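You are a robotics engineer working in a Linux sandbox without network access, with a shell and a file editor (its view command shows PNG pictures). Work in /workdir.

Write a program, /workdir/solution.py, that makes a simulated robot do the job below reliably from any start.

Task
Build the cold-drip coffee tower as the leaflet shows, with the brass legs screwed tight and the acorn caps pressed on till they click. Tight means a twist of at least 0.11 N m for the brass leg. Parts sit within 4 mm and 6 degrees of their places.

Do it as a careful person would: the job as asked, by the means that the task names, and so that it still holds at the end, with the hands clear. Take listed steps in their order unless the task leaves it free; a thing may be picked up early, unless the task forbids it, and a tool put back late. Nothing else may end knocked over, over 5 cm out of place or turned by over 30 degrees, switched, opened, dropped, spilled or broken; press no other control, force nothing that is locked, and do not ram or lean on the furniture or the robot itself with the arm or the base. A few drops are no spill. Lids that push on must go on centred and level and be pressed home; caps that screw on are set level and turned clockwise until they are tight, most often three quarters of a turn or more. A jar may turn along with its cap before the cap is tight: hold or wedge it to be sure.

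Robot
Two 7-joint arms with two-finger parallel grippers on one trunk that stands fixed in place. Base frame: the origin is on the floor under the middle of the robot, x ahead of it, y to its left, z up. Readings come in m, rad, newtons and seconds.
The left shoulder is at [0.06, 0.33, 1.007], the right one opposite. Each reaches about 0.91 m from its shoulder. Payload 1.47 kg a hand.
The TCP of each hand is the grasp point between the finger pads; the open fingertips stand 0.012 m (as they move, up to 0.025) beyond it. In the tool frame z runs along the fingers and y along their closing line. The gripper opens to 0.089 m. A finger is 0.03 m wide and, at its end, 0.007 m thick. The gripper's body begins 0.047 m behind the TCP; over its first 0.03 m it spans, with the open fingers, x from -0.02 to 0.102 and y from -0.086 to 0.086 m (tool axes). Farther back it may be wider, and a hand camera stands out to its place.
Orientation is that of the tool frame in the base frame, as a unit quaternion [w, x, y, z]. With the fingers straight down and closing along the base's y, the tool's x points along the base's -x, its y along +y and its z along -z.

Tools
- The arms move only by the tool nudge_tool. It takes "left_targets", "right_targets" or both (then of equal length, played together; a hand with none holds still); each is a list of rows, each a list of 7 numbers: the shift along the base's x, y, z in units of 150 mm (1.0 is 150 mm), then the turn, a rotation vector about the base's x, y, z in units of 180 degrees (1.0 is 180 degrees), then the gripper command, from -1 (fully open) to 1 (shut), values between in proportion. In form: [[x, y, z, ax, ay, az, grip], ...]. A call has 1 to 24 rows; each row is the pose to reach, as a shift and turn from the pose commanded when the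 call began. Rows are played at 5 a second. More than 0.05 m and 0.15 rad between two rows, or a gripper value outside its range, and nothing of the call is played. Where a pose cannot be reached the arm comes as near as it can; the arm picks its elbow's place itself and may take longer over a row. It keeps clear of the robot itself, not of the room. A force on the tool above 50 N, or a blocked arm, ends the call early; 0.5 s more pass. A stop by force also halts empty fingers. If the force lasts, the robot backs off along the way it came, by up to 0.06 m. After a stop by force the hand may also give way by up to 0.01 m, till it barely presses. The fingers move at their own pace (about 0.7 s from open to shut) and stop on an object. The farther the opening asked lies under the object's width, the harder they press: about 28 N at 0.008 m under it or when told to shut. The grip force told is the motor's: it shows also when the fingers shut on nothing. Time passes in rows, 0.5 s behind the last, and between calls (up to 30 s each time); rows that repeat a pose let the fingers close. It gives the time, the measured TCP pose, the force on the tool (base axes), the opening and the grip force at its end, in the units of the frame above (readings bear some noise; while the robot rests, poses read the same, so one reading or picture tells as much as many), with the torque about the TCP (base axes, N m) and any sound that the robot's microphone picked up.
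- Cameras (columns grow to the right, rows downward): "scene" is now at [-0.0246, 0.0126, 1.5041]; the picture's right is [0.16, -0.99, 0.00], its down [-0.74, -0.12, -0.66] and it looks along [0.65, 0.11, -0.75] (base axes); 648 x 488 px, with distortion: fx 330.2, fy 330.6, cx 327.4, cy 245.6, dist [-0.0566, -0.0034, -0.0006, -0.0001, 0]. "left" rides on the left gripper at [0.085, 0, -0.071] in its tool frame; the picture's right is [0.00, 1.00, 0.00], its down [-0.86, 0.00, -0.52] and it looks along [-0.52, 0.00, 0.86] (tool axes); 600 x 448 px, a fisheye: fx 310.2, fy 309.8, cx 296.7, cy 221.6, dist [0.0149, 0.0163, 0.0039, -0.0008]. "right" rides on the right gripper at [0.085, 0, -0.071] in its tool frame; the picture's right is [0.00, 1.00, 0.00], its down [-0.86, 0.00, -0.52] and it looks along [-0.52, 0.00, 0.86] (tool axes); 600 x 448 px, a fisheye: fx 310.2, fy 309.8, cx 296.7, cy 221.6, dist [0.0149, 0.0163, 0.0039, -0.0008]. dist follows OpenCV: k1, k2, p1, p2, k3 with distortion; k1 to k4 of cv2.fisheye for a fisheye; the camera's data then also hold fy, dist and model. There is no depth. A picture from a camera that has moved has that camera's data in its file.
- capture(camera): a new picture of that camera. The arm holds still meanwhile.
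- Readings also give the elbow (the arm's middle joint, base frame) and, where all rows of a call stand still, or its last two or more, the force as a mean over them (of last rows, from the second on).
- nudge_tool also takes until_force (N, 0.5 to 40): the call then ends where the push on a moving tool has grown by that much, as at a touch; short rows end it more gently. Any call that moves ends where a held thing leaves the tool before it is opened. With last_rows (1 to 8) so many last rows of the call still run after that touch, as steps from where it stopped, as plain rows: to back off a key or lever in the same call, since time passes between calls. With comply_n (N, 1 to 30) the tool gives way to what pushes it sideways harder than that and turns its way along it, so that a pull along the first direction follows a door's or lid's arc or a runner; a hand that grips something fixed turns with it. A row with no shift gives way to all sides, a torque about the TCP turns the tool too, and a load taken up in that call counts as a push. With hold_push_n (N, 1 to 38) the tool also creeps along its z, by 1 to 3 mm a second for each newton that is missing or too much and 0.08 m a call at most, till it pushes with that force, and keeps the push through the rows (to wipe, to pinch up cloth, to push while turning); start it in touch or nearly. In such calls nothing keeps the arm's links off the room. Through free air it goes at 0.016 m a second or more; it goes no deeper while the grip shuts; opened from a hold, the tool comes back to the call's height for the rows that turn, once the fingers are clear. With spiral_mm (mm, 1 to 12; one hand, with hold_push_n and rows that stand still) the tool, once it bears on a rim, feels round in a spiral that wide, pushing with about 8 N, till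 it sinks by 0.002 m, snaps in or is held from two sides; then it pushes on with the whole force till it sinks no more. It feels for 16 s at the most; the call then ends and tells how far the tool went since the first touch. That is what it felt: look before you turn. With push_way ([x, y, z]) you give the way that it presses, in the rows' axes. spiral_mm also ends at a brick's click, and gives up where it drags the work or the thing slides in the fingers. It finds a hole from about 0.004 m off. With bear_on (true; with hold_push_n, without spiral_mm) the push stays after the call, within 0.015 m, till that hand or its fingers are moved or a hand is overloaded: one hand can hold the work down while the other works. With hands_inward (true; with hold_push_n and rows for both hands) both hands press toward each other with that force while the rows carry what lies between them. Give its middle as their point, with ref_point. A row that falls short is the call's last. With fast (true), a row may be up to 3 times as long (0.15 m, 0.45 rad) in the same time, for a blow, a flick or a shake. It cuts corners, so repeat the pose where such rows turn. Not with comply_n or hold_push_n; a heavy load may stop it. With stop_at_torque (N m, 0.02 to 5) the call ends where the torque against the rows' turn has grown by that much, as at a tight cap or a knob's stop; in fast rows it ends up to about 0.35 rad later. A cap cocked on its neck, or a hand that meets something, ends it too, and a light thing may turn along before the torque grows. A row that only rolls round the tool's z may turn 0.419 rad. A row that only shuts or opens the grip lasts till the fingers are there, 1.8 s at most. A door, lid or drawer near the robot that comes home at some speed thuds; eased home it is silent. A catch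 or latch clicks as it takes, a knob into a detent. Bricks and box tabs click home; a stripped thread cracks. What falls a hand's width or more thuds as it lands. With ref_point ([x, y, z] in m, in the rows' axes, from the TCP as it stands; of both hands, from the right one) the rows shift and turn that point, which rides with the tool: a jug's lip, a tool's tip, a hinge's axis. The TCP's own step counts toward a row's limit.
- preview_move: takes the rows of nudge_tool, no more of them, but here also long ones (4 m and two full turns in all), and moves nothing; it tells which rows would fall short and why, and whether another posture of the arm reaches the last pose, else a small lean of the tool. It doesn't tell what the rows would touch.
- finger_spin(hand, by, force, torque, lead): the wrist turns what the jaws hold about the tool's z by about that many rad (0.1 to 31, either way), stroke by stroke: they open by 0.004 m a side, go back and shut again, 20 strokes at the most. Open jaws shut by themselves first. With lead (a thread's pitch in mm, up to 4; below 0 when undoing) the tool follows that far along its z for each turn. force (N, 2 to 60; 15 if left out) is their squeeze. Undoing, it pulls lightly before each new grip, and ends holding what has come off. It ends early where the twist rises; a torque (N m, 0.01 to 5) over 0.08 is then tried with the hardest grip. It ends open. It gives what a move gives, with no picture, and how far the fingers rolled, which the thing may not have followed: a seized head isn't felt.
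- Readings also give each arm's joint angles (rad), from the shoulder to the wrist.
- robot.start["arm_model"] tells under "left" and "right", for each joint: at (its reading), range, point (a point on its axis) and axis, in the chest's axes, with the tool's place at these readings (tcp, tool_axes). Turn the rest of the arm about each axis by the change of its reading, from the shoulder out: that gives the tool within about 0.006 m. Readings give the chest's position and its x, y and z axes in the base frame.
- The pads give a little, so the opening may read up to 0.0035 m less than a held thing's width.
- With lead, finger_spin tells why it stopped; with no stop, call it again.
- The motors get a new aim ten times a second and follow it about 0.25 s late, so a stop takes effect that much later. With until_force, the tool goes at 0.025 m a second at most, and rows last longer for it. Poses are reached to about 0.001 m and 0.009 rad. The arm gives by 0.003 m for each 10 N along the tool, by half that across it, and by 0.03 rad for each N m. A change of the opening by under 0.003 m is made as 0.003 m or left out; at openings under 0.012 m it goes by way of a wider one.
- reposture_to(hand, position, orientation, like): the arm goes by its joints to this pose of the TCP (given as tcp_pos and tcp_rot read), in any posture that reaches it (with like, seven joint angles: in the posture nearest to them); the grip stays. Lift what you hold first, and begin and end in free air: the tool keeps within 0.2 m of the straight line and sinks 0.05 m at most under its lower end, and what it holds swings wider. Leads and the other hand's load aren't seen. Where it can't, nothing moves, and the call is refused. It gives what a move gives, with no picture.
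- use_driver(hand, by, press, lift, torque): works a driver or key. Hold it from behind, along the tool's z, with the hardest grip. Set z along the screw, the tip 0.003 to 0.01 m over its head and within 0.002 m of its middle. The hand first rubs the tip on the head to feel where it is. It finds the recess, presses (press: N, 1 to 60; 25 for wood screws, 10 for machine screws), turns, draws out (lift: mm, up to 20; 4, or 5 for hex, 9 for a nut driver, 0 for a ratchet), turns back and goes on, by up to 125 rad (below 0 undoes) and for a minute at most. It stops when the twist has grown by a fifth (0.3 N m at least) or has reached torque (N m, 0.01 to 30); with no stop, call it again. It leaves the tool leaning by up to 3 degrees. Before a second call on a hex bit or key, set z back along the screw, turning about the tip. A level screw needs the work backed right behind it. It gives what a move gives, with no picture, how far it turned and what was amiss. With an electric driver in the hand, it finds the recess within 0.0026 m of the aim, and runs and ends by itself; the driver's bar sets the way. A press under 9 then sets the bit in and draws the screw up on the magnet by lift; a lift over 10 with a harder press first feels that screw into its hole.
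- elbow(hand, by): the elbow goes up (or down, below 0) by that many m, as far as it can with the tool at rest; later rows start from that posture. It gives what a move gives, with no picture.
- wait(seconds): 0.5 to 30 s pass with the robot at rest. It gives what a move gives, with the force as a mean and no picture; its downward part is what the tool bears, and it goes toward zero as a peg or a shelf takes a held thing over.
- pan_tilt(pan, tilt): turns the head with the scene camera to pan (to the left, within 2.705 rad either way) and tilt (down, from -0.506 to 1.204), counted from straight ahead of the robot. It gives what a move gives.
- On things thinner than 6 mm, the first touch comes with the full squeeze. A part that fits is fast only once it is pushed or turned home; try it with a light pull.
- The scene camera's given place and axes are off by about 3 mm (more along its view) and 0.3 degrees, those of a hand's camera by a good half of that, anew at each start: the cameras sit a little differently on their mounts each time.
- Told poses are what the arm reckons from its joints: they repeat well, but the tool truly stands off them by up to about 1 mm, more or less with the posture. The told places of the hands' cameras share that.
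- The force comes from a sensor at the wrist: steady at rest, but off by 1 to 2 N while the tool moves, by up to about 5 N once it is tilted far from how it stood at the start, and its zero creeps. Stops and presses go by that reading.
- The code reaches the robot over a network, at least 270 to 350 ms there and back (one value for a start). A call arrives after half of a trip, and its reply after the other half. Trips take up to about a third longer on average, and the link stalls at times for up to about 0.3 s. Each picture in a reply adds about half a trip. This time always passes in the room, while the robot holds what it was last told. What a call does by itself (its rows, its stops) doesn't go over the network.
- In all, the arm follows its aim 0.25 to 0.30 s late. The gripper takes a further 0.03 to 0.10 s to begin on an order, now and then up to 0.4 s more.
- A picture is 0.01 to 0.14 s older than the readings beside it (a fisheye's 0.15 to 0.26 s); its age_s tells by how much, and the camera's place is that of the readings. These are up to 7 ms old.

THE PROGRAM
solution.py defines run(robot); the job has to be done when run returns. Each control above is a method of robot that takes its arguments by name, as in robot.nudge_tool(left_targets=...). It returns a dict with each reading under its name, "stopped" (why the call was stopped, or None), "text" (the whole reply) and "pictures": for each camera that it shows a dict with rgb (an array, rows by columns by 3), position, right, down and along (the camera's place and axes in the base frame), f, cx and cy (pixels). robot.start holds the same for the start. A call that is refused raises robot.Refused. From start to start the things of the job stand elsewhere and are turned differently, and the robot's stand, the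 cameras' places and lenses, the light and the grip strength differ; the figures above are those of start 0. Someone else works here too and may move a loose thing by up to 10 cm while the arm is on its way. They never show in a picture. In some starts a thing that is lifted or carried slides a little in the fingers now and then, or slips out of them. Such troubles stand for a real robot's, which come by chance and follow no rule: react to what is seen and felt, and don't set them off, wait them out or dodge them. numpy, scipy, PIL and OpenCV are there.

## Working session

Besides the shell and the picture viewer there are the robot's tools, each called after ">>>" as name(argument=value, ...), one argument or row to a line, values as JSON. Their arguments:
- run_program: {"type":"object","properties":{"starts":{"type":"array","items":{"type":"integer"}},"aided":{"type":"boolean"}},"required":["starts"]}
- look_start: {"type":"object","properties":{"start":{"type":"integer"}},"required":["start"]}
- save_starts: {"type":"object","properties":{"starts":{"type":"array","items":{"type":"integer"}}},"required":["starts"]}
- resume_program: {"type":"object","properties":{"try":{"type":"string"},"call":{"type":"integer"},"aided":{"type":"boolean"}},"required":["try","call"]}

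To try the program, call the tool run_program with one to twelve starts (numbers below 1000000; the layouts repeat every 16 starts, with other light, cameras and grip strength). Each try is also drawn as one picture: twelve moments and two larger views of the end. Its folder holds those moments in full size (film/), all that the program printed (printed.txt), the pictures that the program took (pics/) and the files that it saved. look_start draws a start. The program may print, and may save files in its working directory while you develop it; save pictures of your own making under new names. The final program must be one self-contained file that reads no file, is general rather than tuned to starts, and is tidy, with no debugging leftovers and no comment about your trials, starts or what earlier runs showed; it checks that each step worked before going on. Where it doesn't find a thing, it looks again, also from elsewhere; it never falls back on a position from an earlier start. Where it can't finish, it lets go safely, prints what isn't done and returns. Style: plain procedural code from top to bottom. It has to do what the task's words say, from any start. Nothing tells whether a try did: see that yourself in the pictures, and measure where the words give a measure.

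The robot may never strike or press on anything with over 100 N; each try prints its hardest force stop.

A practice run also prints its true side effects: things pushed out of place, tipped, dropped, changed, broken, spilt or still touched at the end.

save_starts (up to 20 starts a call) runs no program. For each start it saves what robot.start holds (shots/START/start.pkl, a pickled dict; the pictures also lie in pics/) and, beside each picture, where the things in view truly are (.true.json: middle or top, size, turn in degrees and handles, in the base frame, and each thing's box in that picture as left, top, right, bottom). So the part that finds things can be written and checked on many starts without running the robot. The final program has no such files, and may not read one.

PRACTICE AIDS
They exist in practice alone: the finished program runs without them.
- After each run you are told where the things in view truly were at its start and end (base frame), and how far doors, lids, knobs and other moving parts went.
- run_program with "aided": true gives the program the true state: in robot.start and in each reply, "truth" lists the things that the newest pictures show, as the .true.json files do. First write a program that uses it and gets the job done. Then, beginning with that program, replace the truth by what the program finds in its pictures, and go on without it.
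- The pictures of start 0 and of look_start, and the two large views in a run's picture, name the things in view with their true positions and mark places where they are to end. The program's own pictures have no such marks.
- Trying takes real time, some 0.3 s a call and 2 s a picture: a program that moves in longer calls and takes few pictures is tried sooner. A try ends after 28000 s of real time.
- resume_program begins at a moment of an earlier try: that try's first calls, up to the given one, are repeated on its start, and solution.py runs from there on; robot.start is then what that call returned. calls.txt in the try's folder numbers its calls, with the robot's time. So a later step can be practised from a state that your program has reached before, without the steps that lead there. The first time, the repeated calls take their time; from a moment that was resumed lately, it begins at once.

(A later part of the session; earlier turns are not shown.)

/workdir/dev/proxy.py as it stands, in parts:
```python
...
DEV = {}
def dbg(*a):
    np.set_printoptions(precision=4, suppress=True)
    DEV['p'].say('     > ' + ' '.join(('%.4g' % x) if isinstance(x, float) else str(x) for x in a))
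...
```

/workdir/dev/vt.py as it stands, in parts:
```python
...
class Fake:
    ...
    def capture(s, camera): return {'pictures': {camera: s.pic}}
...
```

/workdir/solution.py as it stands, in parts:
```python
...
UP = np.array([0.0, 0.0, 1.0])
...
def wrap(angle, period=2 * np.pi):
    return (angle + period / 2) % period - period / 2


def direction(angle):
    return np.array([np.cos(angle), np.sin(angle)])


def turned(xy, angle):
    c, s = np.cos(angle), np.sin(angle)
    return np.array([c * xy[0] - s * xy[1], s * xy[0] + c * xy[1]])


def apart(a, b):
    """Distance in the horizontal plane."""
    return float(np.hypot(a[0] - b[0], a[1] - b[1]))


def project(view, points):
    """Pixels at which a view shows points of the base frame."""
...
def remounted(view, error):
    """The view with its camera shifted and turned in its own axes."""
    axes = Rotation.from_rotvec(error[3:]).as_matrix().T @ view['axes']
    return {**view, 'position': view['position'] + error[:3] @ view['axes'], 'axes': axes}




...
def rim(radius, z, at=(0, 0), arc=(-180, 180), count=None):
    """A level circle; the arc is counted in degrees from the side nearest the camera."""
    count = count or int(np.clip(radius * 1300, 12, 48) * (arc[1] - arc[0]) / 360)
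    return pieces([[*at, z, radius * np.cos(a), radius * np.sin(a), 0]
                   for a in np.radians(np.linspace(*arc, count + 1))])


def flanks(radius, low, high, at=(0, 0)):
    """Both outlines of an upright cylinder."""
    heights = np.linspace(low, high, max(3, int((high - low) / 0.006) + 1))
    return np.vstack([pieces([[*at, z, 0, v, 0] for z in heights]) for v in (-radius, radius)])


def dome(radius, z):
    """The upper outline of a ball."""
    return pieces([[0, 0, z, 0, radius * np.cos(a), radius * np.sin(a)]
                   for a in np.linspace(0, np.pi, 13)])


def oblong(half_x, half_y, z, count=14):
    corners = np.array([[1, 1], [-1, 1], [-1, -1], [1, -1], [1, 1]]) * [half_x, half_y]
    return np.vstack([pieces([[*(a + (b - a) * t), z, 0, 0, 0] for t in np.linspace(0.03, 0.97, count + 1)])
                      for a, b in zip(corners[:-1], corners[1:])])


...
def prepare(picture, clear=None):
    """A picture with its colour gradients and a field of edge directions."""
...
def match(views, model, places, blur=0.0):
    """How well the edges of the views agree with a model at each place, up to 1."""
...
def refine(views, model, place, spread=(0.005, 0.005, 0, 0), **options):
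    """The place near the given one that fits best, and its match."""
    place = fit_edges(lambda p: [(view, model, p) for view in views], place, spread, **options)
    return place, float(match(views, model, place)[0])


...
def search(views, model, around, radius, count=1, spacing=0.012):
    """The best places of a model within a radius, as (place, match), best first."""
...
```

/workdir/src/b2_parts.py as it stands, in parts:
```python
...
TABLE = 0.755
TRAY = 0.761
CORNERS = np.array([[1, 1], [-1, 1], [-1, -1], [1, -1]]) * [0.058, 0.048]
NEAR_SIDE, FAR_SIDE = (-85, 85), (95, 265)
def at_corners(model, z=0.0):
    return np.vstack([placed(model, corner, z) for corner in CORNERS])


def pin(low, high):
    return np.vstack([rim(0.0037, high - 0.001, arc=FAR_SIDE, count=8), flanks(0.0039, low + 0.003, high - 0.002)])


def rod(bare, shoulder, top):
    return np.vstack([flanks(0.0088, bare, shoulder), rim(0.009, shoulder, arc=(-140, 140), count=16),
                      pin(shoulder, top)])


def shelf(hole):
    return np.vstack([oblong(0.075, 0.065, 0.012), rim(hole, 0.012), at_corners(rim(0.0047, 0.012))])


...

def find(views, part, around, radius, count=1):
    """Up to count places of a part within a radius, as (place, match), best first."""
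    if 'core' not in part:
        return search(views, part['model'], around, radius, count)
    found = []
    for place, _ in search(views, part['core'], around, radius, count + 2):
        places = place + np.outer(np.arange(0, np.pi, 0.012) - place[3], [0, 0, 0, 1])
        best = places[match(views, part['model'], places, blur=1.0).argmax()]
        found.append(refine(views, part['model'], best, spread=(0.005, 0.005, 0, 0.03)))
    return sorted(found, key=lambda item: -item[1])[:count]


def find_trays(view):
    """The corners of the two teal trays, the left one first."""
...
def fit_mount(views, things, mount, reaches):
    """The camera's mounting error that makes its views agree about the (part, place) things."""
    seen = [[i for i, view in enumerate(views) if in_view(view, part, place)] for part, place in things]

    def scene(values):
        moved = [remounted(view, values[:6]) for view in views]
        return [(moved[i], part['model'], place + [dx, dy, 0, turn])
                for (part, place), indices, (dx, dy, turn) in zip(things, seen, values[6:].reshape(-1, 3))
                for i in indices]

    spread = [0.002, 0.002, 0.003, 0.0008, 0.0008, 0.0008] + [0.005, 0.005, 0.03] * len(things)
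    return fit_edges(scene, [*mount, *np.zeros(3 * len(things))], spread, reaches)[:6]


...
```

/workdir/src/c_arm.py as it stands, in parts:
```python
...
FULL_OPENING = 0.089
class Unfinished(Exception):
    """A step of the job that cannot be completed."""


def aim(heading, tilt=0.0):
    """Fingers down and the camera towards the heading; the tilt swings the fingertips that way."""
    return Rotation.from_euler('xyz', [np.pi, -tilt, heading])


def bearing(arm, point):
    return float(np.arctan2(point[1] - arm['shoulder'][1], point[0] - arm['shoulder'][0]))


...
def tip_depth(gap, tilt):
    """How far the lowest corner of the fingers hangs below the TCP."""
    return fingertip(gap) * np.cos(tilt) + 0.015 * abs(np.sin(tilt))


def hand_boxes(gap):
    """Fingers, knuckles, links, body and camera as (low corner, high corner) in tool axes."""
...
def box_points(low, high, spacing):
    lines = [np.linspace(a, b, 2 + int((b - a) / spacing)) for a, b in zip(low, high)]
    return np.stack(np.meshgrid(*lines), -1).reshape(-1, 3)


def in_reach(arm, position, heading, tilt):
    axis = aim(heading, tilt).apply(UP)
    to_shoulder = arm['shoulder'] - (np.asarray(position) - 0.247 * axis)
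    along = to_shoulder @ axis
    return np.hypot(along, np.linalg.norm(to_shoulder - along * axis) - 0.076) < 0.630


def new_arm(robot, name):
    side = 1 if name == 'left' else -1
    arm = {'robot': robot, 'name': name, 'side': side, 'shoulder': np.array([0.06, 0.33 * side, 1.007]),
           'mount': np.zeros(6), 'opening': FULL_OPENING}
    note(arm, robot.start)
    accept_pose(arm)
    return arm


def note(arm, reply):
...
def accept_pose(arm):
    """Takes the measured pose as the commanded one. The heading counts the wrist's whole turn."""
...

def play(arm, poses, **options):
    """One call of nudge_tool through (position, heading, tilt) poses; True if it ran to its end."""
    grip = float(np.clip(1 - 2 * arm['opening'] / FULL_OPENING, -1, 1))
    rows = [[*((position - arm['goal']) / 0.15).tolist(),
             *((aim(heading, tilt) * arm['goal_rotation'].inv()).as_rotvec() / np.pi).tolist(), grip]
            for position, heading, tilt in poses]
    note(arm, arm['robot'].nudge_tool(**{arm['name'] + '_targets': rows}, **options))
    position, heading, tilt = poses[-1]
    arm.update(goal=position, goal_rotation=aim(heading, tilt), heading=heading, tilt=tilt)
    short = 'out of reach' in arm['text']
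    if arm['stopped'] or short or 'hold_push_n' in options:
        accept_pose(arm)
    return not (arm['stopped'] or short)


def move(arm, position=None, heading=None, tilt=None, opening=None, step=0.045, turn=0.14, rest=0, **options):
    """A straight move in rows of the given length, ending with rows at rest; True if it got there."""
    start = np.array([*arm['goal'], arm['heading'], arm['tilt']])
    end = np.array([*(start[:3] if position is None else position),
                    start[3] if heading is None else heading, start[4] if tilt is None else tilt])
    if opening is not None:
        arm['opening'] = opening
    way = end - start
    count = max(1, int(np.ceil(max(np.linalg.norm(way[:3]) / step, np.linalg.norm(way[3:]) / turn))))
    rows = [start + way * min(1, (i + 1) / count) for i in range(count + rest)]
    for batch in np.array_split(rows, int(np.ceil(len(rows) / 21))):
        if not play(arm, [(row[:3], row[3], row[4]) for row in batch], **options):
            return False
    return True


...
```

View /workdir/v/a.png

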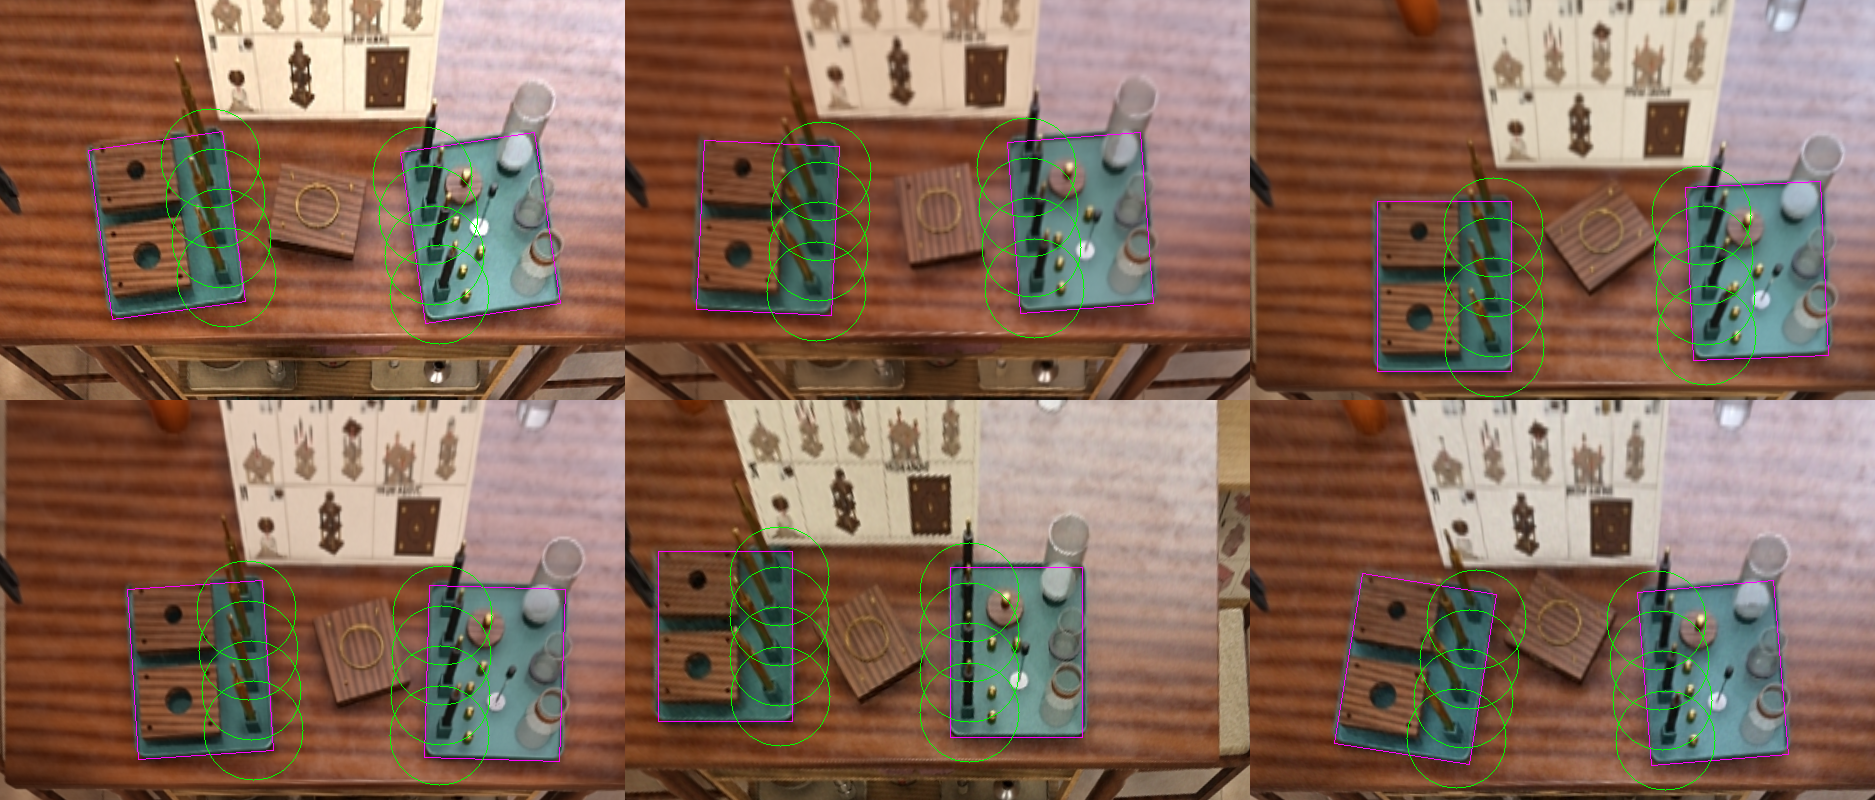

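```bash
cd /workdir; python3 - <<'E'
s=open('/workdir/src/b2_parts.py').read()
a=s.index('RING = '); b=s.index('def find(')
s=s[:a]+'''# level: where the foot stands at first; seat: where it stands in the tower; depth: how far it goes in;
# tip: height of the fingertips over the foot in the grip; width and opening: of the jaws, shut and open.
RING = np.vstack([rim(0.0417, 0.0285), rim(0.039, 0.0285)])
BASE = dict(name='base', level=TABLE, half=(0.085, 0.075), height=0.031, core=RING,
            model=np.vstack([oblong(0.0841, 0.0741, 0.024, count=24), RING, at_corners(rim(0.002, 0.031))]))
LEG = dict(name='brass leg', level=TRAY, radius=0.009, height=0.142, seat=0.783, depth=0.003,
           tip=0.080, width=0.018, opening=0.040, model=rod(0.04, 0.110, 0.142))
CARAFE = dict(name='carafe', level=TRAY, radius=0.036, height=0.080, seat=0.779, depth=0.005,
              tip=0.063, width=0.052, opening=0.074,
              model=np.vstack([rim(0.0267, 0.08), rim(0.023, 0.08), rim(0.0268, 0.0645, arc=(-70, 70)),
                               rim(0.036, 0.049, arc=NEAR_SIDE), rim(0.036, 0, arc=(-70, 70))]))
WIDE = dict(name='wide-hole shelf', level=0.779, half=(0.075, 0.065), height=0.012, seat=0.889, depth=0.032,
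            tip=0.001, width=0.039, opening=0.054, core=rim(0.026, 0.012), model=shelf(0.026))
CUP = dict(name='grounds cup', level=TRAY, radius=0.032, height=0.068, seat=0.883, depth=0.018,
           tip=0.042, width=0.050, opening=0.072,
           model=np.vstack([rim(0.0254, 0.068), rim(0.0222, 0.068), rim(0.032, 0.022, arc=(-110, 110)),
                            rim(0.025, 0.026, arc=NEAR_SIDE)]))
FILTER = dict(name='stem filter', level=TRAY, radius=0.018, height=0.082, seat=0.886, depth=0.065,
              tip=0.069, width=0.0135, opening=0.036,
              model=np.vstack([rim(0.018, 0.005), rim(0.0066, 0.081, arc=FAR_SIDE, count=10),
                               rim(0.0066, 0.069, arc=NEAR_SIDE, count=10), flanks(0.0066, 0.07, 0.08)]))
POST = dict(name='black post', level=TRAY, radius=0.009, height=0.116, seat=0.901, depth=0.020,
            tip=0.055, width=0.018, opening=0.040, model=rod(0.035, 0.095, 0.116))
NARROW = dict(name='narrow-hole shelf', level=0.779, half=(0.075, 0.065), height=0.012, seat=0.996, depth=0.021,
              tip=0.001, width=0.0473, opening=0.061, core=rim(0.0177, 0.012), model=shelf(0.0177))
CAP = dict(name='acorn cap', level=TRAY, radius=0.009, height=0.021, seat=1.008, depth=0.009,
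           tip=0.0025, width=0.017, opening=0.034,
           model=np.vstack([dome(0.0085, 0.012), flanks(0.0086, 0.001, 0.012),
                            rim(0.0086, 0, arc=NEAR_SIDE, count=10)]))
TANK = dict(name='drip tank', level=TRAY, radius=0.036, height=0.100, seat=0.990, depth=0.018,
            tip=0.072, width=0.072, opening=0.089,
            model=np.vstack([rim(0.0364, 0.1), rim(0.0334, 0.1), rim(0.036, 0.0216), rim(0.0167, 0.0234)]))
LID = dict(name='lid', level=TRAY, radius=0.037, height=0.033, seat=1.082, depth=0.008,
           tip=0.018, width=0.017, opening=0.040,
           model=np.vstack([rim(0.0372, 0.014, arc=FAR_SIDE), rim(0.0372, 0.011, arc=NEAR_SIDE), rim(0.0063, 0.033)]))
PIN_TOP = np.vstack([pin(-0.012, 0), rim(0.003, 0)])
GOOD_MATCH = 0.42


'''+s[b:]
s=s.replace("0.0008, 0.0008, 0.0008","0.0013, 0.0013, 0.0013")
s+='''

def track(views, part, place, radius=0.008, height=0.0):
    """A part's place near where it is expected, and its match; height is the doubt about its z."""
    place = search(views, part['model'], place, radius, spacing=radius)[0][0]
    return refine(views, part['model'], place, (0.003, 0.003, height, 0.03 * ('half' in part)), reaches=(3, 2, 1.5))
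'''
open('/workdir/src/b2_parts.py','w').write(s)

s=open('/workdir/src/c_arm.py').read()
a=s.index('def move(')
s=s[:a]+'''def pose_of(arm):
    return np.array([*arm['goal'], arm['heading'], arm['tilt']])


def follow(arm, poses, step=0.04, turn=0.14, rest=0, **options):
    """Moves in straight lines through (x, y, z, heading, tilt) poses; True if it got to the last."""
    rows, start = [], pose_of(arm)
    for end in poses:
        way = end - start
        count = int(np.ceil(max(np.linalg.norm(way[:3]) / step, np.linalg.norm(way[3:]) / turn, 1e-6)))
        rows += list(np.linspace(start, end, count + 1)[1:])
        start = end
    rows += [start] * rest
    return all(play(arm, batch, **options) for batch in np.array_split(rows, int(np.ceil(len(rows) / 21))))


def shifted(arm, x=0.0, y=0.0, z=0.0, heading=0.0):
    return pose_of(arm) + [x, y, z, heading, 0]


def travel(arm, poses, rest=0, **options):
    """A move through free air, after which the readings correct the reckoned command."""
    if not follow(arm, poses, rest=rest, **options):
        if 'left the tool' in arm['text']:
            raise Slipped
        raise Unfinished(f"the {arm['name']} arm was stopped: {arm['stopped'] or 'out of reach'}")
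    if rest:
        error = arm['position'] - arm['goal']
        lag = (arm['rotation'] * arm['goal_rotation'].inv()).as_rotvec()
        arm['goal'] = arm['goal'] + error * (1.0 if np.linalg.norm(error) > 0.0013 else 0.3)
        arm['goal_rotation'] = Rotation.from_rotvec(0.5 * lag) * arm['goal_rotation']


def settle(arm, pose):
    """Moves to a pose and trims it to within a millimetre."""
    travel(arm, [pose], step=0.02, rest=2)
    if np.linalg.norm(arm['position'] - pose[:3]) > 0.0009:
        travel(arm, [pose], rest=1)


def feel(arm, pose, force=4, step=0.002):
    """Moves gently towards a pose; True if something was touched on the way."""
    touched = not follow(arm, [pose], step=step, until_force=force)
    if touched and 'left the tool' in arm['text']:
        raise Slipped
    return touched


def jaws(arm, opening):
    arm['opening'] = opening
    follow(arm, [pose_of(arm)])


def masked(view, points):
    """The view without what a convex body with these points hides."""
    hidden = np.zeros(view['clear'].shape, np.uint8)
    cv2.fillConvexPoly(hidden, cv2.convexHull(project(view, points).astype(np.int32)), 1)
    clear = view['clear'] * (1 - cv2.dilate(hidden, np.ones((7, 7))))
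    return {**view, 'clear': clear, 'field': view['field'] * clear[..., None]}


def look(arm):
    """A view from the hand's camera, without the hand itself and the lens's dark corners."""
    picture = arm['robot'].capture(camera=arm['name'])['pictures'][arm['name']]
    clear = np.zeros(picture['rgb'].shape[:2], np.float32)
    cv2.circle(clear, (int(picture['cx']), int(picture['cy'])), int(1.1 * picture['f']), 1, -1)
    view = remounted(prepare(picture, cv2.erode(clear, np.ones((7, 7)), borderValue=0)), arm['mount'])
    for low, high in hand_boxes(arm['gap'])[:-2]:
        view = masked(view, arm['position'] + arm['rotation'].apply(box_points(low, high, 0.02)))
    return view
'''
a=s.index('def play('); b=s.index('def pose_of')
s=s[:a]+'''def play(arm, poses, **options):
    """One call of nudge_tool with a row for each pose; True if it ran to its end."""
    grip = float(np.clip(1 - 2 * arm['opening'] / FULL_OPENING, -1, 1))
    rows = [[*((pose[:3] - arm['goal']) / 0.15).tolist(),
             *((aim(*pose[3:]) * arm['goal_rotation'].inv()).as_rotvec() / np.pi).tolist(), grip]
            for pose in poses]
    note(arm, arm['robot'].nudge_tool(**{arm['name'] + '_targets': rows}, **options))
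    last = poses[-1]
    arm.update(goal=last[:3], goal_rotation=aim(*last[3:]), heading=last[3], tilt=last[4])
    complete = not arm['stopped'] and 'out of reach' not in arm['text']
    if not complete or 'hold_push_n' in options:
        accept_pose(arm)
    return complete


'''+s[b:]
s=s.replace('''def in_reach(arm, position, heading, tilt):
    axis = aim(heading, tilt).apply(UP)
    to_shoulder = arm['shoulder'] - (np.asarray(position) - 0.247 * axis)
    along = to_shoulder @ axis
    return np.hypot(along, np.linalg.norm(to_shoulder - along * axis) - 0.076) < 0.630
''','''def in_reach(arm, pose):
    axis = aim(*pose[3:]).apply(UP)
    to_shoulder = arm['shoulder'] - (pose[:3] - 0.247 * axis)
    along = to_shoulder @ axis
    return np.hypot(along, np.linalg.norm(to_shoulder - along * axis) - 0.076) < 0.630


def leaning(arm, pose):
    """The pose with just enough tilt to be in reach."""
    for tilt in np.arange(pose[4], 1.0, 0.02):
        if in_reach(arm, np.append(pose[:4], tilt)):
            return np.append(pose[:4], tilt)
    raise Unfinished(f"the {arm['name']} arm cannot reach {np.round(pose[:3], 2)}")
''')
s=s.replace('''    """A step of the job that cannot be completed."""
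''','''    """A step of the job that cannot be completed."""


class Slipped(Exception):
    """The held part has left the fingers."""
''')
s=s.replace("'opening': FULL_OPENING}","'opening': FULL_OPENING, 'held': None, 'load': np.zeros((0, 3))}")
open('/workdir/src/c_arm.py','w').write(s)
E
cat > src/d_plan.py <<'E'
# ------------------------------------------------------------ keeping clear
# A thing is {'part', 'place', 'built'}. A solid is a column on the table:
# (place, half sizes, rounding radius, z of its top).

def solid_of(thing):
    part, place = thing['part'], thing['place']
    return place, np.array(part.get('half', (0, 0))), part.get('radius', 0), place[2] + part['height']


def solids(world, but=None):
    return world['fixtures'] + [solid_of(thing) for thing in world['things'] if thing is not but]


def aside(points, solid):
    """How far points lie beside a solid."""
    place, half, radius, _ = solid
    local = np.abs(turned((points[:, :2] - place[:2]).T, -place[3]).T) - half
    return np.linalg.norm(np.maximum(local, 0), axis=1) + np.minimum(local.max(1), 0) - radius


def hull_points(part, place):
    if 'half' in part:
        flat = box_points([-part['half'][0], -part['half'][1], 0], [*part['half'], 0], 0.015)[:, :2]
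    else:
        flat = part['radius'] * np.vstack([direction(np.arange(12) * np.pi / 6).T, [0, 0]])
    flat = place[:2] + turned(flat.T, place[3]).T
    return np.vstack([np.c_[flat, np.full(len(flat), place[2] + z)] for z in (0, part['height'])])


def hand_points(gap):
    return np.vstack([box_points(low, high, 0.014) for low, high in hand_boxes(gap)])


def crowding(points, pose, columns):
    """How much the hand at a pose lacks of a comfortable distance from the solids."""
    points = pose[:3] + aim(*pose[3:]).apply(points)
    rooms = [np.maximum(aside(points, solid), points[:, 2] - solid[3]).min()
             for solid in columns if apart(solid[0], pose) < 0.35]
    return sum(max(0, 0.012 - room) + 10 * max(0, -room) for room in rooms)


def safe_height(points, pose, columns, margin=0.015):
    """The lowest z of the TCP at which the hand and its load pass over everything."""
    points = aim(*pose[3:]).apply(points) + [*pose[:2], 0]
    height = TRAY + margin - points[:, 2].min()
    for solid in columns:
        near = aside(points, solid) < margin
        if near.any():
            height = max(height, solid[3] + margin - points[near, 2].min())
    return height


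def go(arm, world, end, rest=2):
    """Goes over everything in the way to a pose, or to the lowest safe height above it."""
    start, end = pose_of(arm), np.array(end, float)
    points = np.vstack([hand_points(arm['gap']), hand_points(max(arm['opening'], arm['gap'])), arm['load']])
    columns = solids(world, arm['held'])
    count = 2 + int(max(apart(start, end) / 0.03, np.linalg.norm(end[3:] - start[3:]) / 0.13))
    poses = np.linspace(start, end, count)
    need = np.array([safe_height(points, pose, columns) for pose in poses])
    last = np.append(end[:2], [max(end[2], need[-1]), *end[3:]])
    need = np.max([need, np.r_[need[0], need[:-1]], np.r_[need[1:], need[-1]], poses[:, 2]], 0)
    poses[:, 2] = np.minimum(np.maximum.accumulate(need), np.maximum.accumulate(need[::-1])[::-1])
    travel(arm, [leaning(arm, pose) for pose in [*poses, last]], rest=rest)


def over(arm, xy, z, turn=0.0, tilt=0.0):
    return np.array([xy[0], xy[1], z, bearing(arm, xy) + turn, tilt])


def park(arm, world):
    arm['opening'] = FULL_OPENING if arm['held'] is None and arm['gap'] < 0.005 else arm['opening']
    go(arm, world, over(arm, [0.40, 0.42 * arm['side']], 1.1), rest=0)


def grips(arm, part, place, tilt):
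    """Ways to hold a part that stands at a place, as (kind, pose); one kind is one hold on the part."""
    z = place[2] + part['tip'] + tip_depth(part['width'], tilt)
    if 'half' not in part:
        return [(0, over(arm, place, z, turn, tilt)) for turn in np.arange(-8, 9) * 0.2]
    ways = []
    for across in place[3] + np.array([0.5, -0.5]) * np.pi:
        xy = place[:2] - (part['half'][1] - part['width'] / 2) * direction(across)
        for side in (1, -1):
            ways.append((side, over(arm, xy, z, wrap(across + side * np.pi / 2 - bearing(arm, xy)), tilt)))
    return [way for way in ways if tilt == 0 and abs(way[1][3] - bearing(arm, way[1])) < 2.5]


def plan_carry(arm, world, thing, seat):
    """The poses in which to take a thing and to set it on its seat, with the same tilt and hold."""
    part, columns = thing['part'], solids(world, thing)
    points = hand_points(part['opening'])

    def ranked(place, tilt, lift):
        ways = []
        for kind, pose in grips(arm, part, place, tilt):
            if in_reach(arm, pose) and in_reach(arm, pose + [0, 0, lift, 0, 0]):
                turn = abs(pose[3] - bearing(arm, pose))
                ways.append((kind, pose, turn * (0.15 + tilt) + 60 * crowding(points, pose, columns)))
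        return ways

    plans = []
    for tilt in np.arange(0, 0.85, 0.05):
        if plans and tilt > min(plan[0] for plan in plans):
            break
        settings = ranked(seat, tilt, part['depth'] + 0.015)
        plans += [(tilt + cost + more, take, put) for kind, take, cost in ranked(thing['place'], tilt, 0.04)
                  for same, put, more in settings if kind == same]
    if not plans:
        raise Unfinished(f"the {part['name']} or its seat is out of reach")
    cost, take, put = min(plans, key=lambda plan: plan[0])
    dbg('plan', part['name'], cost, 'take', take, 'put', put, 'turns', take[3] - bearing(arm, take), put[3] - bearing(arm, put))
    if cost > 5:
        raise Unfinished(f"there is no room for the hand at the {part['name']}")
    return take, put
E
cat > src/e_handle.py <<'E'
# ---------------------------------------------------------------- handling

def look_at(arm, world, xy, z, turn=0.0, tilt=0.3):
    go(arm, world, over(arm, xy, z, turn, tilt))
    return look(arm)


def taken(world, place, but):
    """Whether another thing stands at a place."""
    return any(aside(place[None], solid_of(other))[0] < 0 and abs(other['place'][2] - place[2]) < 0.015
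               for other in world['things'] if other is not but)


def hunt(arm, world, thing, around):
    """Looks for a loose thing from more and more sides until it is found."""
    part, views = thing['part'], []
    height = max(1.0, around[2] + 0.17)
    for x, y, radius in ((-0.03, 0, 0.125), (-0.09, 0.08, 0.125), (-0.09, -0.08, 0.2), (0.04, 0, 0.28)):
        views.append(look_at(arm, world, around[:2] + [x, y], height))
        found = [(place, score) for level in {around[2], part['level'], TRAY, TABLE}
                 for place, score in find(views[-3:], part, np.array([*around[:2], level, 0]), radius, 5)
                 if score > GOOD_MATCH + 0.08 and not taken(world, place, thing)]
        dbg('hunt', part['name'], found)
        if len(views) > 1 and found:
            thing['place'] = max(found, key=lambda item: item[1])[0]
            return
    raise Unfinished(f"the {part['name']} cannot be found")


def grasp(arm, world, thing, pose):
    """Shuts the jaws on a thing in a planned pose; False if the thing is not where it was."""
    part = thing['part']
    grip = turned(pose[:2] - thing['place'][:2], -thing['place'][3]), pose[3] - thing['place'][3]

    def sighted(views):
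        place, _ = track(views, part, thing['place'])
        score = match(views[-1:], part['model'], place)[0]
        dbg('sighted', part['name'], (place - thing['place']) * 1000, score, TRUTH(part, place))
        if score < GOOD_MATCH:
            return False
        thing['place'] = place
        pose[:2], pose[3] = place[:2] + turned(grip[0], place[3]), place[3] + grip[1]
        return True

    pose = pose.copy()
    arm['opening'] = part['opening']
    hover = part['height'] - part['tip'] + 0.02
    go(arm, world, pose + [0, 0, hover, 0, 0])
    views = [look(arm)]
    if not sighted(views):
        return False
    settle(arm, np.array([*pose[:2], arm['goal'][2], pose[3], arm['tilt']]))
    if not feel(arm, pose, force=3, step=0.005):
        travel(arm, [pose], rest=1)
        if sighted(views + [look(arm)]):
            settle(arm, pose)
            jaws(arm, 0.0)
            if abs(arm['gap'] - part['width']) < 0.005:
                return True
            jaws(arm, part['opening'])
    travel(arm, [leaning(arm, shifted(arm, z=hover))], step=0.01)
    return False


def held_place(arm):
    """Where the held thing is, by the hold that was last measured."""
    hold = arm['hold']
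    x, y, _ = arm['rotation'].as_matrix().T
    heading = arm['heading'] + wrap(np.arctan2(y[0], -y[1]) - arm['heading'])
    return np.array([*(arm['position'][:2] + turned(hold, heading)), arm['position'][2] + hold[2], heading + hold[3]])


def note_hold(arm, thing, place):
    offset = place[:3] - arm['position']
    arm.update(held=thing, hold=np.array([*turned(offset, -arm['heading']), offset[2], place[3] - arm['heading']]),
               load=arm['rotation'].inv().apply(hull_points(thing['part'], place) - arm['position']))


def drop_hold(arm):
    arm.update(held=None, load=np.zeros((0, 3)))


def check_hold(arm, view):
    """Measures anew how the held thing sits in the fingers."""
    thing = arm['held']
    part, expected = thing['part'], held_place(arm)
    if abs(arm['gap'] - part['width']) > 0.006:
        raise Slipped
    place, score = refine([view], part['model'], expected, (0.002, 0.002, 0.003, 0.02 * ('half' in part)),
                          reaches=(10, 6, 3, 2))
    dbg('hold', part['name'], turned(place - expected, -arm['heading']) * 1000, (place - expected)[2:] * 1000, score,
        TRUTH(part, expected, arm['heading']))
    if 'half' in part and score > GOOD_MATCH:
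        note_hold(arm, thing, place)


def lift(arm, thing):
    """Draws the gripped thing straight up from where it stands."""
    part, place = thing['part'], thing['place'].copy()
    if 'half' not in part:
        place[:2] += turned([0, turned(arm['position'] - place[:3], -arm['heading'])[1]], arm['heading'])
    note_hold(arm, thing, place)
    check_hold(arm, look(arm))
    travel(arm, [leaning(arm, shifted(arm, z=0.04))], step=0.008, rest=2)
    check_hold(arm, look(arm))


def seat_place(part, host, corner):
    x, y, _, yaw = host['place']
    return np.array([*(turned((0, 0) if corner is None else CORNERS[corner], yaw) + [x, y]), part['seat'], yaw])


def move_tower(world, old, new):
    """Moves everything built along with one of its parts."""
    old = old.copy()
    turn = wrap(new[3] - old[3], np.pi)
    for thing in world['things']:
        if thing['built']:
            x, y, z, yaw = thing['place']
            thing['place'] = np.array([*(new[:2] + turned([x, y] - old[:2], turn)), z, yaw + turn])


def sight_tower(world, view, host):
    """Corrects the tower's place by the part that is to carry the next one; False if it is not seen."""
    place, score = track([view], host['part'], host['place'])
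    if score < GOOD_MATCH:
        place, score = find([view], host['part'], host['place'], 0.11)[0]
        place[3] = place[3] if 'half' in host['part'] else host['place'][3]
    dbg('tower', host['part']['name'], (place - host['place']) * 1000, score, TRUTH(host['part'], place))
    if score >= GOOD_MATCH:
        move_tower(world, host['place'], place)
    return score >= GOOD_MATCH


def sight_seat(arm, world, part, host, corner, pose):
    """Measures a seat from close by, with the hand turned as it will be when it sets the part."""
    back = 0.025 + part.get('radius', 0) if arm['held'] else 0.0
    for turn, rise in ((0.0, 0.0), (0.8, 0.03), (-0.8, 0.06)):
        xy = seat_place(part, host, corner)[:2] - back * direction(pose[3] + turn)
        go(arm, world, [*xy, pose[2] + part['depth'] + 0.02 + rise, *pose[3:]])
        view = look(arm)
        if arm['held']:
            view = masked(view, arm['position'] + arm['rotation'].apply(arm['load']))
        if sight_tower(world, view, host):
            break
    else:
        raise Unfinished(f"the seat of the {part['name']} cannot be seen")
    seat = seat_place(part, host, corner)
    if part is POST or part is CAP:
        top, score = refine([view], PIN_TOP, seat + [0, 0, part['depth'], 0], (0.0005, 0.0005, 0, 0), reaches=(3, 2, 1.5))
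        dbg('pin', (top - seat)[:2] * 1000, score)
        seat[:2] = top[:2]
    elif 'half' in part:
        pins = at_corners(PIN_TOP, part['depth'])
        top, score = refine([view], pins, seat, (0.0005, 0.0005, 0, 0.005), reaches=(3, 2, 1.5))
        dbg('pins', (top - seat) * 1000, score)
        seat = top
    return seat


def seating_pose(arm, seat, pose):
    """The pose, turned about as planned, that puts the held thing on its seat."""
    hold, heading = arm['hold'], pose[3]
    if 'half' in arm['held']['part']:
        heading += wrap(seat[3] - hold[3] - heading, np.pi)
    return np.array([*(seat[:2] - turned(hold, heading)), seat[2] - hold[2], heading, pose[4]])


def set_down(arm, world, seat, pose):
    """Lowers the held thing onto its seat, feeling for the opening if need be; True if it went home."""
    part = arm['held']['part']
    above = [0, 0, part['depth'] + 0.008, 0, 0]
    go(arm, world, seating_pose(arm, seat, pose) + above, rest=0)
    if not feel(arm, seating_pose(arm, seat, pose) + above, step=0.005):
        settle(arm, seating_pose(arm, seat, pose) + above)
        check_hold(arm, look(arm))
        settle(arm, seating_pose(arm, seat, pose) + above)
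    home = seating_pose(arm, seat, pose)
    slack = max(0.0025, 0.4 * part['depth'])
    feel(arm, home - [0, 0, 0.004, 0, 0])
    dbg('over seat', (arm['position'] - home[:3]) * 1000)
    if arm['position'][2] > home[2] + slack and part is not CAP:
        follow(arm, [pose_of(arm)], rest=2, hold_push_n=8, spiral_mm=4, push_way=[0, 0, -1])
        if arm['position'][2] > home[2] + 0.002:
            feel(arm, shifted(arm, z=home[2] - 0.004 - arm['goal'][2]))
        dbg('after spiral', (arm['position'] - home[:3]) * 1000)
    return arm['position'][2] <= home[2] + slack or part is CAP


def let_go(arm):
    thing = arm['held']
    thing['place'] = held_place(arm)
    jaws(arm, thing['part']['opening'])
    drop_hold(arm)


def seated(arm, world, thing, seat):
    """Backs off from a thing that was let go, and looks whether it stands on its seat."""
    part = thing['part']
    thing['place'] = seat.copy()
    go(arm, world, shifted(arm, z=part['height'] - part['tip'] + 0.02))
    place, score = track([look(arm)], part, seat, radius=0.005, height=0.003)
    dbg('seated', part['name'], (place - seat) * 1000, score, TRUTH(part, place))
    if score < GOOD_MATCH - 0.1:
        return False
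    thing['place'] = place
    thing['built'] = apart(place, seat) < 0.0035 and abs(place[2] - seat[2]) < 0.004
    if thing['built']:
        place[2] = seat[2]
    return thing['built']


def fit(arm, world, thing, host, corner=None, fasten=None):
    """Takes a thing to its seat on the host, fastens it there and checks it, trying again as needed."""
    part = thing['part']
    for _ in range(5):
        take, put = plan_carry(arm, world, thing, seat_place(part, host, corner))
        if 'half' in part:
            seat = sight_seat(arm, world, part, host, corner, put)
        if not grasp(arm, world, thing, take):
            hunt(arm, world, thing, thing['place'])
            continue
        try:
            lift(arm, thing)
            for _ in range(3):
                if 'half' not in part:
                    seat = sight_seat(arm, world, part, host, corner, put)
                if set_down(arm, world, seat, put):
                    break
                travel(arm, [leaning(arm, shifted(arm, z=0.02))], step=0.005)
            else:
                raise Unfinished(f"the {part['name']} does not go onto its seat")
            if fasten:
                fasten(arm, world, thing, seat)
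            else:
                let_go(arm)
        except Slipped:
            dbg('SLIPPED')
            drop_hold(arm)
            hunt(arm, world, thing, np.array([*arm['position'][:2], part['level'], 0]))
            continue
        if seated(arm, world, thing, seat):
            return
        hunt(arm, world, thing, seat)
    raise Unfinished(f"the {part['name']} could not be fitted")
E
cat > src/f_steps.py <<'E'
# ------------------------------------------------------------------- steps

def things_of(world, part, built):
    return [thing for thing in world['things'] if thing['part'] is part and thing['built'] == built]


def tray_solid(corners, top):
    side, end = corners[1] - corners[0], corners[2] - corners[1]
    place = np.array([*corners.mean(0), TABLE, np.arctan2(side[1], side[0])])
    return place, np.array([np.linalg.norm(side), np.linalg.norm(end)]) / 2, 0, top


def find_workplace(left, right, world):
    """Clears the head's view, then finds both trays and the base between them."""
    for arm in (left, right):
        travel(arm, [over(arm, [0.40, 0.42 * arm['side']], 1.1)])
    robot = left['robot']
    for pan, tilt in ((0.0, 0.8), (0.35, 0.9), (-0.35, 0.9), (0.0, 0.6)):
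        robot.pan_tilt(pan=pan, tilt=tilt)
        trays = find_trays(prepare(robot.capture(camera='scene')['pictures']['scene']))
        if len(trays) == 2:
            break
    else:
        raise Unfinished('the trays cannot be found')
    world['trays'] = trays
    world['fixtures'] = [tray_solid(corners, TRAY + LEG['height']) for corners in trays]
    base = {'part': BASE, 'place': np.array([*np.mean(trays, (0, 1)), TABLE, 0]), 'built': True}
    hunt(left, world, base, base['place'])
    world['things'].append(base)


def draw_base_near(left, right, world):
    """Slides the base by its ring to the front of the gap between the trays, where both hands reach it."""
    base, = things_of(world, BASE, True)
    fronts = [min(sorted(corners, key=lambda corner: corner[0])[:2], key=lambda corner: side * corner[1])
              for corners, side in zip(world['trays'], (1, -1))]
    goal = np.mean(fronts, 0) + [0.10, 0]
    for _ in range(6):
        left['opening'] = 0.0
        if not sight_tower(world, look_at(left, world, base['place'], 0.90, tilt=0), base):
            hunt(left, world, base, base['place'])
            continue
        if apart(base['place'], goal) < 0.015:
            return
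        before, way = base['place'], goal - base['place'][:2]
        pose = leaning(left, over(left, before[:2] + 0.015 * way / np.linalg.norm(way), 0.815))
        go(left, world, pose)
        if feel(left, pose, step=0.005) or not sight_tower(world, look(left), base) or apart(base['place'], before) > 0.005:
            continue
        if feel(left, shifted(left, z=TABLE + 0.019 + tip_depth(0, pose[4]) - pose[2]), force=3):
            follow(left, [shifted(left, *way)], step=0.0025, hold_push_n=6)
            follow(left, [shifted(left, *(-0.005 * way / np.linalg.norm(way)))])
            base['place'] = before + [*way, 0, 0]
        travel(left, [shifted(left, z=0.03)], step=0.01)
    raise Unfinished('the base cannot be drawn near')


def survey(arm, world, tray, wanted):
    """Calibrates a hand's camera on the base and finds the wanted (part, count) things in its tray."""
    base, = things_of(world, BASE, True)
    arm['opening'] = FULL_OPENING
    reach = min(apart(base['place'], arm['shoulder']), 0.675)
    xy = arm['shoulder'][:2] + reach * direction(bearing(arm, base['place']))
    views = [look_at(arm, world, xy, z, turn, 0) for turn, z in ((-2.3, 0.95), (-0.8, 0.87), (0.8, 0.95), (2.3, 0.87))]
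    if not sight_tower(world, views[2], base):
        raise Unfinished('the base is not where it was left')
    arm['mount'] = fit_mount(views, [(BASE, base['place'])], arm['mount'], (12, 8, 5, 3, 2))
    views = [remounted(view, arm['mount']) for view in views]
    known = [(BASE, track(views, BASE, base['place'])[0])]
    go(arm, world, over(arm, xy, 0.95), rest=0)
    corners, sights = world['trays'][tray], []
    for stands in (((0.1, 0), (0, 0), (-0.1, 0)), ((-0.1, 0.09), (0.05, 0.09), (0, -0.09))):
        sights += [look_at(arm, world, corners.mean(0) + shift, 1.0) for shift in stands]
        found = [(part, place) for part, count in wanted
                 for place, score in find(sights, part, np.array([*corners.mean(0), part['level'], 0]), 0.22, count)
                 if score > GOOD_MATCH + 0.05]
        if len(found) == sum(count for _, count in wanted):
            break
    else:
        raise Unfinished('not all parts can be found')
    arm['mount'] = fit_mount(views + sights, known + found, arm['mount'], (4, 3, 2, 1.5))
    sights = [remounted(view, arm['mount']) for view in sights]
    world['things'] += [{'part': part, 'place': track(sights, part, place)[0], 'built': False} for part, place in found]
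    dbg('mount', arm['mount'] * 1000)
    for thing in world['things']: dbg(thing['part']['name'], thing['place'], TRUTH(thing['part'], thing['place']))
    world['fixtures'][tray] = tray_solid(corners, TRAY)
    world['fixtures'] += [tray_solid(np.array([a, b, b, a]), TRAY + 0.012) for a, b in zip(corners, np.roll(corners, 1, 0))]
    world['fixtures'] += [(place, np.zeros(2), 0.019, TRAY + 0.03) for part, place in found if part is LEG or part is POST]
    park(arm, world)


def find_parts(left, right, world):
    survey(left, world, 0, [(LEG, 4), (WIDE, 1), (NARROW, 1)])
    survey(right, world, 1, [(POST, 4), (CAP, 4), (CARAFE, 1), (CUP, 1), (FILTER, 1), (TANK, 1), (LID, 1)])


def screw_tight(arm, world, thing, seat):
    """Screws down the leg that the hand has set on its stud."""
    if arm['tilt'] > 0.03:
        let_go(arm)
        upright = over(arm, thing['place'], seat[2] + LEG['tip'] + tip_depth(LEG['width'], 0))
        if not grasp(arm, world, thing, upright):
            return
    drop_hold(arm)
    rolled = 0.0
    for _ in range(4):
        note(arm, arm['robot'].finger_spin(hand=arm['name'], by=30, force=15, torque=0.17, lead=1.0))
        accept_pose(arm)
        rolled += abs(float(arm['text'].split('fingers rolled:')[1].split()[0]))
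        if 'twist' in arm['text']:
            break
    dbg('rolled', rolled)
    jaws(arm, 0.0)
    for i in range(DEV.get('curve', 0)):
        follow(arm, [shifted(arm, heading=-0.02)], turn=0.01, rest=3)
        if abs(arm['twist']) > 0.22: break
    DEV['curve'] = 0
    tight = not follow(arm, [shifted(arm, heading=-0.25)], turn=0.012, stop_at_torque=0.2)
    jaws(arm, LEG['opening'])
    seat[2] = TABLE + 0.024
    if not tight or rolled < 20:
        raise Unfinished('a brass leg does not tighten')


def press_cap(arm, world, thing, seat):
    for force in (8, 8, 8, 8, 8):
        feel(arm, shifted(arm, z=-0.015), force=force, step=0.001)
        click = 'click' in arm['text']
        follow(arm, [pose_of(arm)], rest=2)
        dbg('press', (held_place(arm) - seat)[:3] * 1000, arm['force'])
        if click or arm['force'][2] > 30:
            break
    let_go(arm)


def fit_four(arm, world, part, host, fasten=None):
    """Fits four like parts, the farthest first."""
    host, = things_of(world, host, True)
    for corner in sorted(range(4), key=lambda i: -apart(seat_place(part, host, i), arm['shoulder'])):
        stock = sorted(things_of(world, part, False), key=lambda thing: apart(thing['place'], arm['shoulder']))
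        DEV['save'](f"{part['name'][-3:]}{len(stock)}", world)
        fit(arm, world, stock[0 if part is LEG else -1], host, corner, fasten)


def fit_one(arm, world, part, host):
    fit(arm, world, things_of(world, part, False)[0], things_of(world, host, True)[0])


def screw_legs(left, right, world):
    fit_four(left, world, LEG, BASE, screw_tight)
    park(left, world)


def set_carafe(left, right, world):
    fit_one(right, world, CARAFE, BASE)
    park(right, world)


def lay_wide_shelf(left, right, world):
    fit_one(left, world, WIDE, BASE)
    park(left, world)


def set_cup(left, right, world):
    fit_one(right, world, CUP, WIDE)


def set_filter(left, right, world):
    fit_one(right, world, FILTER, CUP)


def set_posts(left, right, world):
    fit_four(right, world, POST, WIDE)
    park(right, world)


def lay_narrow_shelf(left, right, world):
    fit_one(left, world, NARROW, WIDE)
    park(left, world)


def press_caps(left, right, world):
    fit_four(right, world, CAP, NARROW, press_cap)


def set_tank(left, right, world):
    fit_one(right, world, TANK, NARROW)


def set_lid(left, right, world):
    fit_one(right, world, LID, TANK)
    park(right, world)


STEPS = [find_workplace, draw_base_near, find_parts, screw_legs, set_carafe, lay_wide_shelf, set_cup, set_filter,
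         set_posts, lay_narrow_shelf, press_caps, set_tank, set_lid]


def run(robot):
    left, right = new_arm(robot, 'left'), new_arm(robot, 'right')
    world = {'things': [], 'fixtures': []}
    first = DEV['load'](left, right, world)
    for number, step in enumerate(STEPS):
        if number < first: continue
        DEV['step'] = number; DEV['save'](step.__name__, world)
        step(left, right, world)
    print('The tower is built.')
E
cat >> dev/proxy.py <<'E'
_TN = {'carafe': 'cold brew carafe', 'lid': 'drip tank lid', 'base': 'coffee tower base'}
def TRUTH(part, place, heading=0.0):
    T = [t for t in DEV['p'].truth if t['name'] == _TN.get(part['name'], part['name'])]
    if not T: return ''
    t = min(T, key=lambda t: apart(t['centre'], place) + abs(t['foot_top_z'][0] - place[2]))
    d = turned(np.array(t['centre'][:2]) - place[:2], -heading) * 1000
    return 'TRUE-est %.1f %.1f z%.1f tilt %s' % (*d, (t['foot_top_z'][0] - place[2]) * 1000, t['tilt']) + (' yaw %.1f' % np.degrees(wrap(np.radians(t['yaw']) - place[3], np.pi)) if 'half' in part else '')
_PARTS = {p['name']: p for p in (BASE, LEG, CARAFE, WIDE, CUP, FILTER, POST, NARROW, CAP, TANK, LID)}
def _save(name, world):
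    dbg('=====', name, 'call', DEV['p'].n)
    w = {**world, 'things': [{**t, 'part': t['part']['name']} for t in world['things']]}
    DEV.setdefault('saves', {})[name] = dict(n=DEV['p'].n, step=DEV['step'], world=_pk.dumps(w), arms=[{k: a[k] for k in ('mount', 'opening')} for a in DEV['arms']])
    _pk.dump(DEV['saves'], open('saves.pkl', 'wb'))
def _load(left, right, world):
    DEV['arms'] = left, right
    if 'RESUME' not in globals(): return 0
    s = _pk.loads(bytes.fromhex(RESUME)); world.update(_pk.loads(s['world'])); DEV['p'].n = s['n']
    for t in world['things']: t['part'] = _PARTS[t['part']]
    for a, d in zip((left, right), s['arms']): a.update(d)
    return s['step']
DEV.update(save=_save, load=_load)
E
cat > dev/build.py <<'E'
import sys, glob, pickle
s = '\n\n'.join(open(f).read().rstrip('\n') + '\n' for f in sorted(glob.glob('/workdir/src/*.py'))) + open('/workdir/dev/proxy.py').read()
args = sys.argv[1:]
if args and args[0][0].isdigit():
    st = pickle.load(open(f'/workdir/runs/{args[0]}/saves.pkl', 'rb'))[args[1]]
    s += f"RESUME = '{pickle.dumps(st).hex()}'\n"; print('resume at call', st['n']); args = args[2:]
s += '\n'.join(args) + '\n'
open('/workdir/solution.py', 'w').write(s); compile(s, 'solution.py', 'exec')
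E
python3 dev/build.py "DEV['curve']=12"; python3 -m pyflakes solution.py 2>&1 | head
```

```text
python3.13: No module named pyflakes
```

>>> run_program(
  starts=[3],
  aided=true,
)

```text
start 3: the program ran to its end; ended at 305 s after 86 calls; force stops 0; side effects: none; picture: runs/014_start3/film.png
truly, at the start (base frame, m): coffee tower base middle [0.658, 0.083, 0.77], turned -6.0 degrees; wide-hole shelf middle [0.531, 0.413, 0.785], turned -87.0 degrees; narrow-hole shelf middle [0.695, 0.422, 0.785], turned -87.0 degrees; black post middle [0.479, -0.117, 0.819], turned -83.0 degrees; black post middle [0.559, -0.108, 0.819], turned -83.0 degrees; black post middle [0.638, -0.098, 0.819], turned -83.0 degrees; black post middle [0.718, -0.088, 0.819], turned -83.0 degrees; cold brew carafe middle [0.506, -0.293, 0.801], turned -83.0 degrees; grounds cup middle [0.617, -0.29, 0.795], turned -83.0 degrees; stem filter middle [0.552, -0.211, 0.802], turned -83.0 degrees; drip tank middle [0.734, -0.262, 0.811], turned -83.0 degrees; drip tank lid middle [0.685, -0.166, 0.777], turned -83.0 degrees; brass leg middle [0.501, 0.275, 0.832], turned -87.0 degrees; brass leg middle [0.58, 0.28, 0.832], turned -87.0 degrees; brass leg middle [0.66, 0.284, 0.832], turned -87.0 degrees; brass leg middle [0.74, 0.289, 0.832], turned -87.0 degrees
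truly, at the end (base frame, m): coffee tower base middle [0.559, 0.074, 0.77], turned -5.0 degrees; wide-hole shelf middle [0.531, 0.413, 0.785], turned -87.0 degrees; narrow-hole shelf middle [0.695, 0.422, 0.785], turned -87.0 degrees; black post middle [0.479, -0.117, 0.819], turned -83.0 degrees; black post middle [0.559, -0.108, 0.819], turned -83.0 degrees; black post middle [0.638, -0.098, 0.819], turned -83.0 degrees; black post middle [0.718, -0.088, 0.819], turned -83.0 degrees; cold brew carafe middle [0.506, -0.293, 0.801], turned -83.0 degrees; grounds cup middle [0.617, -0.29, 0.795], turned -83.0 degrees; stem filter middle [0.552, -0.211, 0.802], turned -83.0 degrees; drip tank middle [0.734, -0.262, 0.811], turned -83.0 degrees; drip tank lid middle [0.685, -0.166, 0.777], turned -83.0 degrees; brass leg middle [0.612, 0.021, 0.85], turned -108.0 degrees; brass leg middle [0.58, 0.28, 0.832], turned -87.0 degrees; brass leg middle [0.66, 0.284, 0.832], turned -87.0 degrees; brass leg middle [0.74, 0.289, 0.832], turned -87.0 degrees
Traceback (most recent call last):
  File "solution.py", line 1139, in run
    try: _run(p)
         ~~~~^^^
  File "solution.py", line 1104, in run
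    step(left, right, world)
    ~~~~^^^^^^^^^^^^^^^^^^^^
  File "solution.py", line 1048, in screw_legs
    fit_four(left, world, LEG, BASE, screw_tight)
    ~~~~~~~~^^^^^^^^^^^^^^^^^^^^^^^^^^^^^^^^^^^^^
  File "solution.py", line 1040, in fit_four
    fit(arm, world, stock[0 if part is LEG else -1], host, corner, fasten)
    ~~~^^^^^^^^^^^^^^^^^^^^^^^^^^^^^^^^^^^^^^^^^^^^^^^^^^^^^^^^^^^^^^^^^^^
  File "solution.py", line 885, in fit
    fasten(arm, world, thing, seat)
    ~~~~~~^^^^^^^^^^^^^^^^^^^^^^^^^
  File "solution.py", line 1020, in screw_tight
    raise Unfinished('a brass leg does not tighten')
<run_path>.Unfinished: a brass leg does not tighten
```

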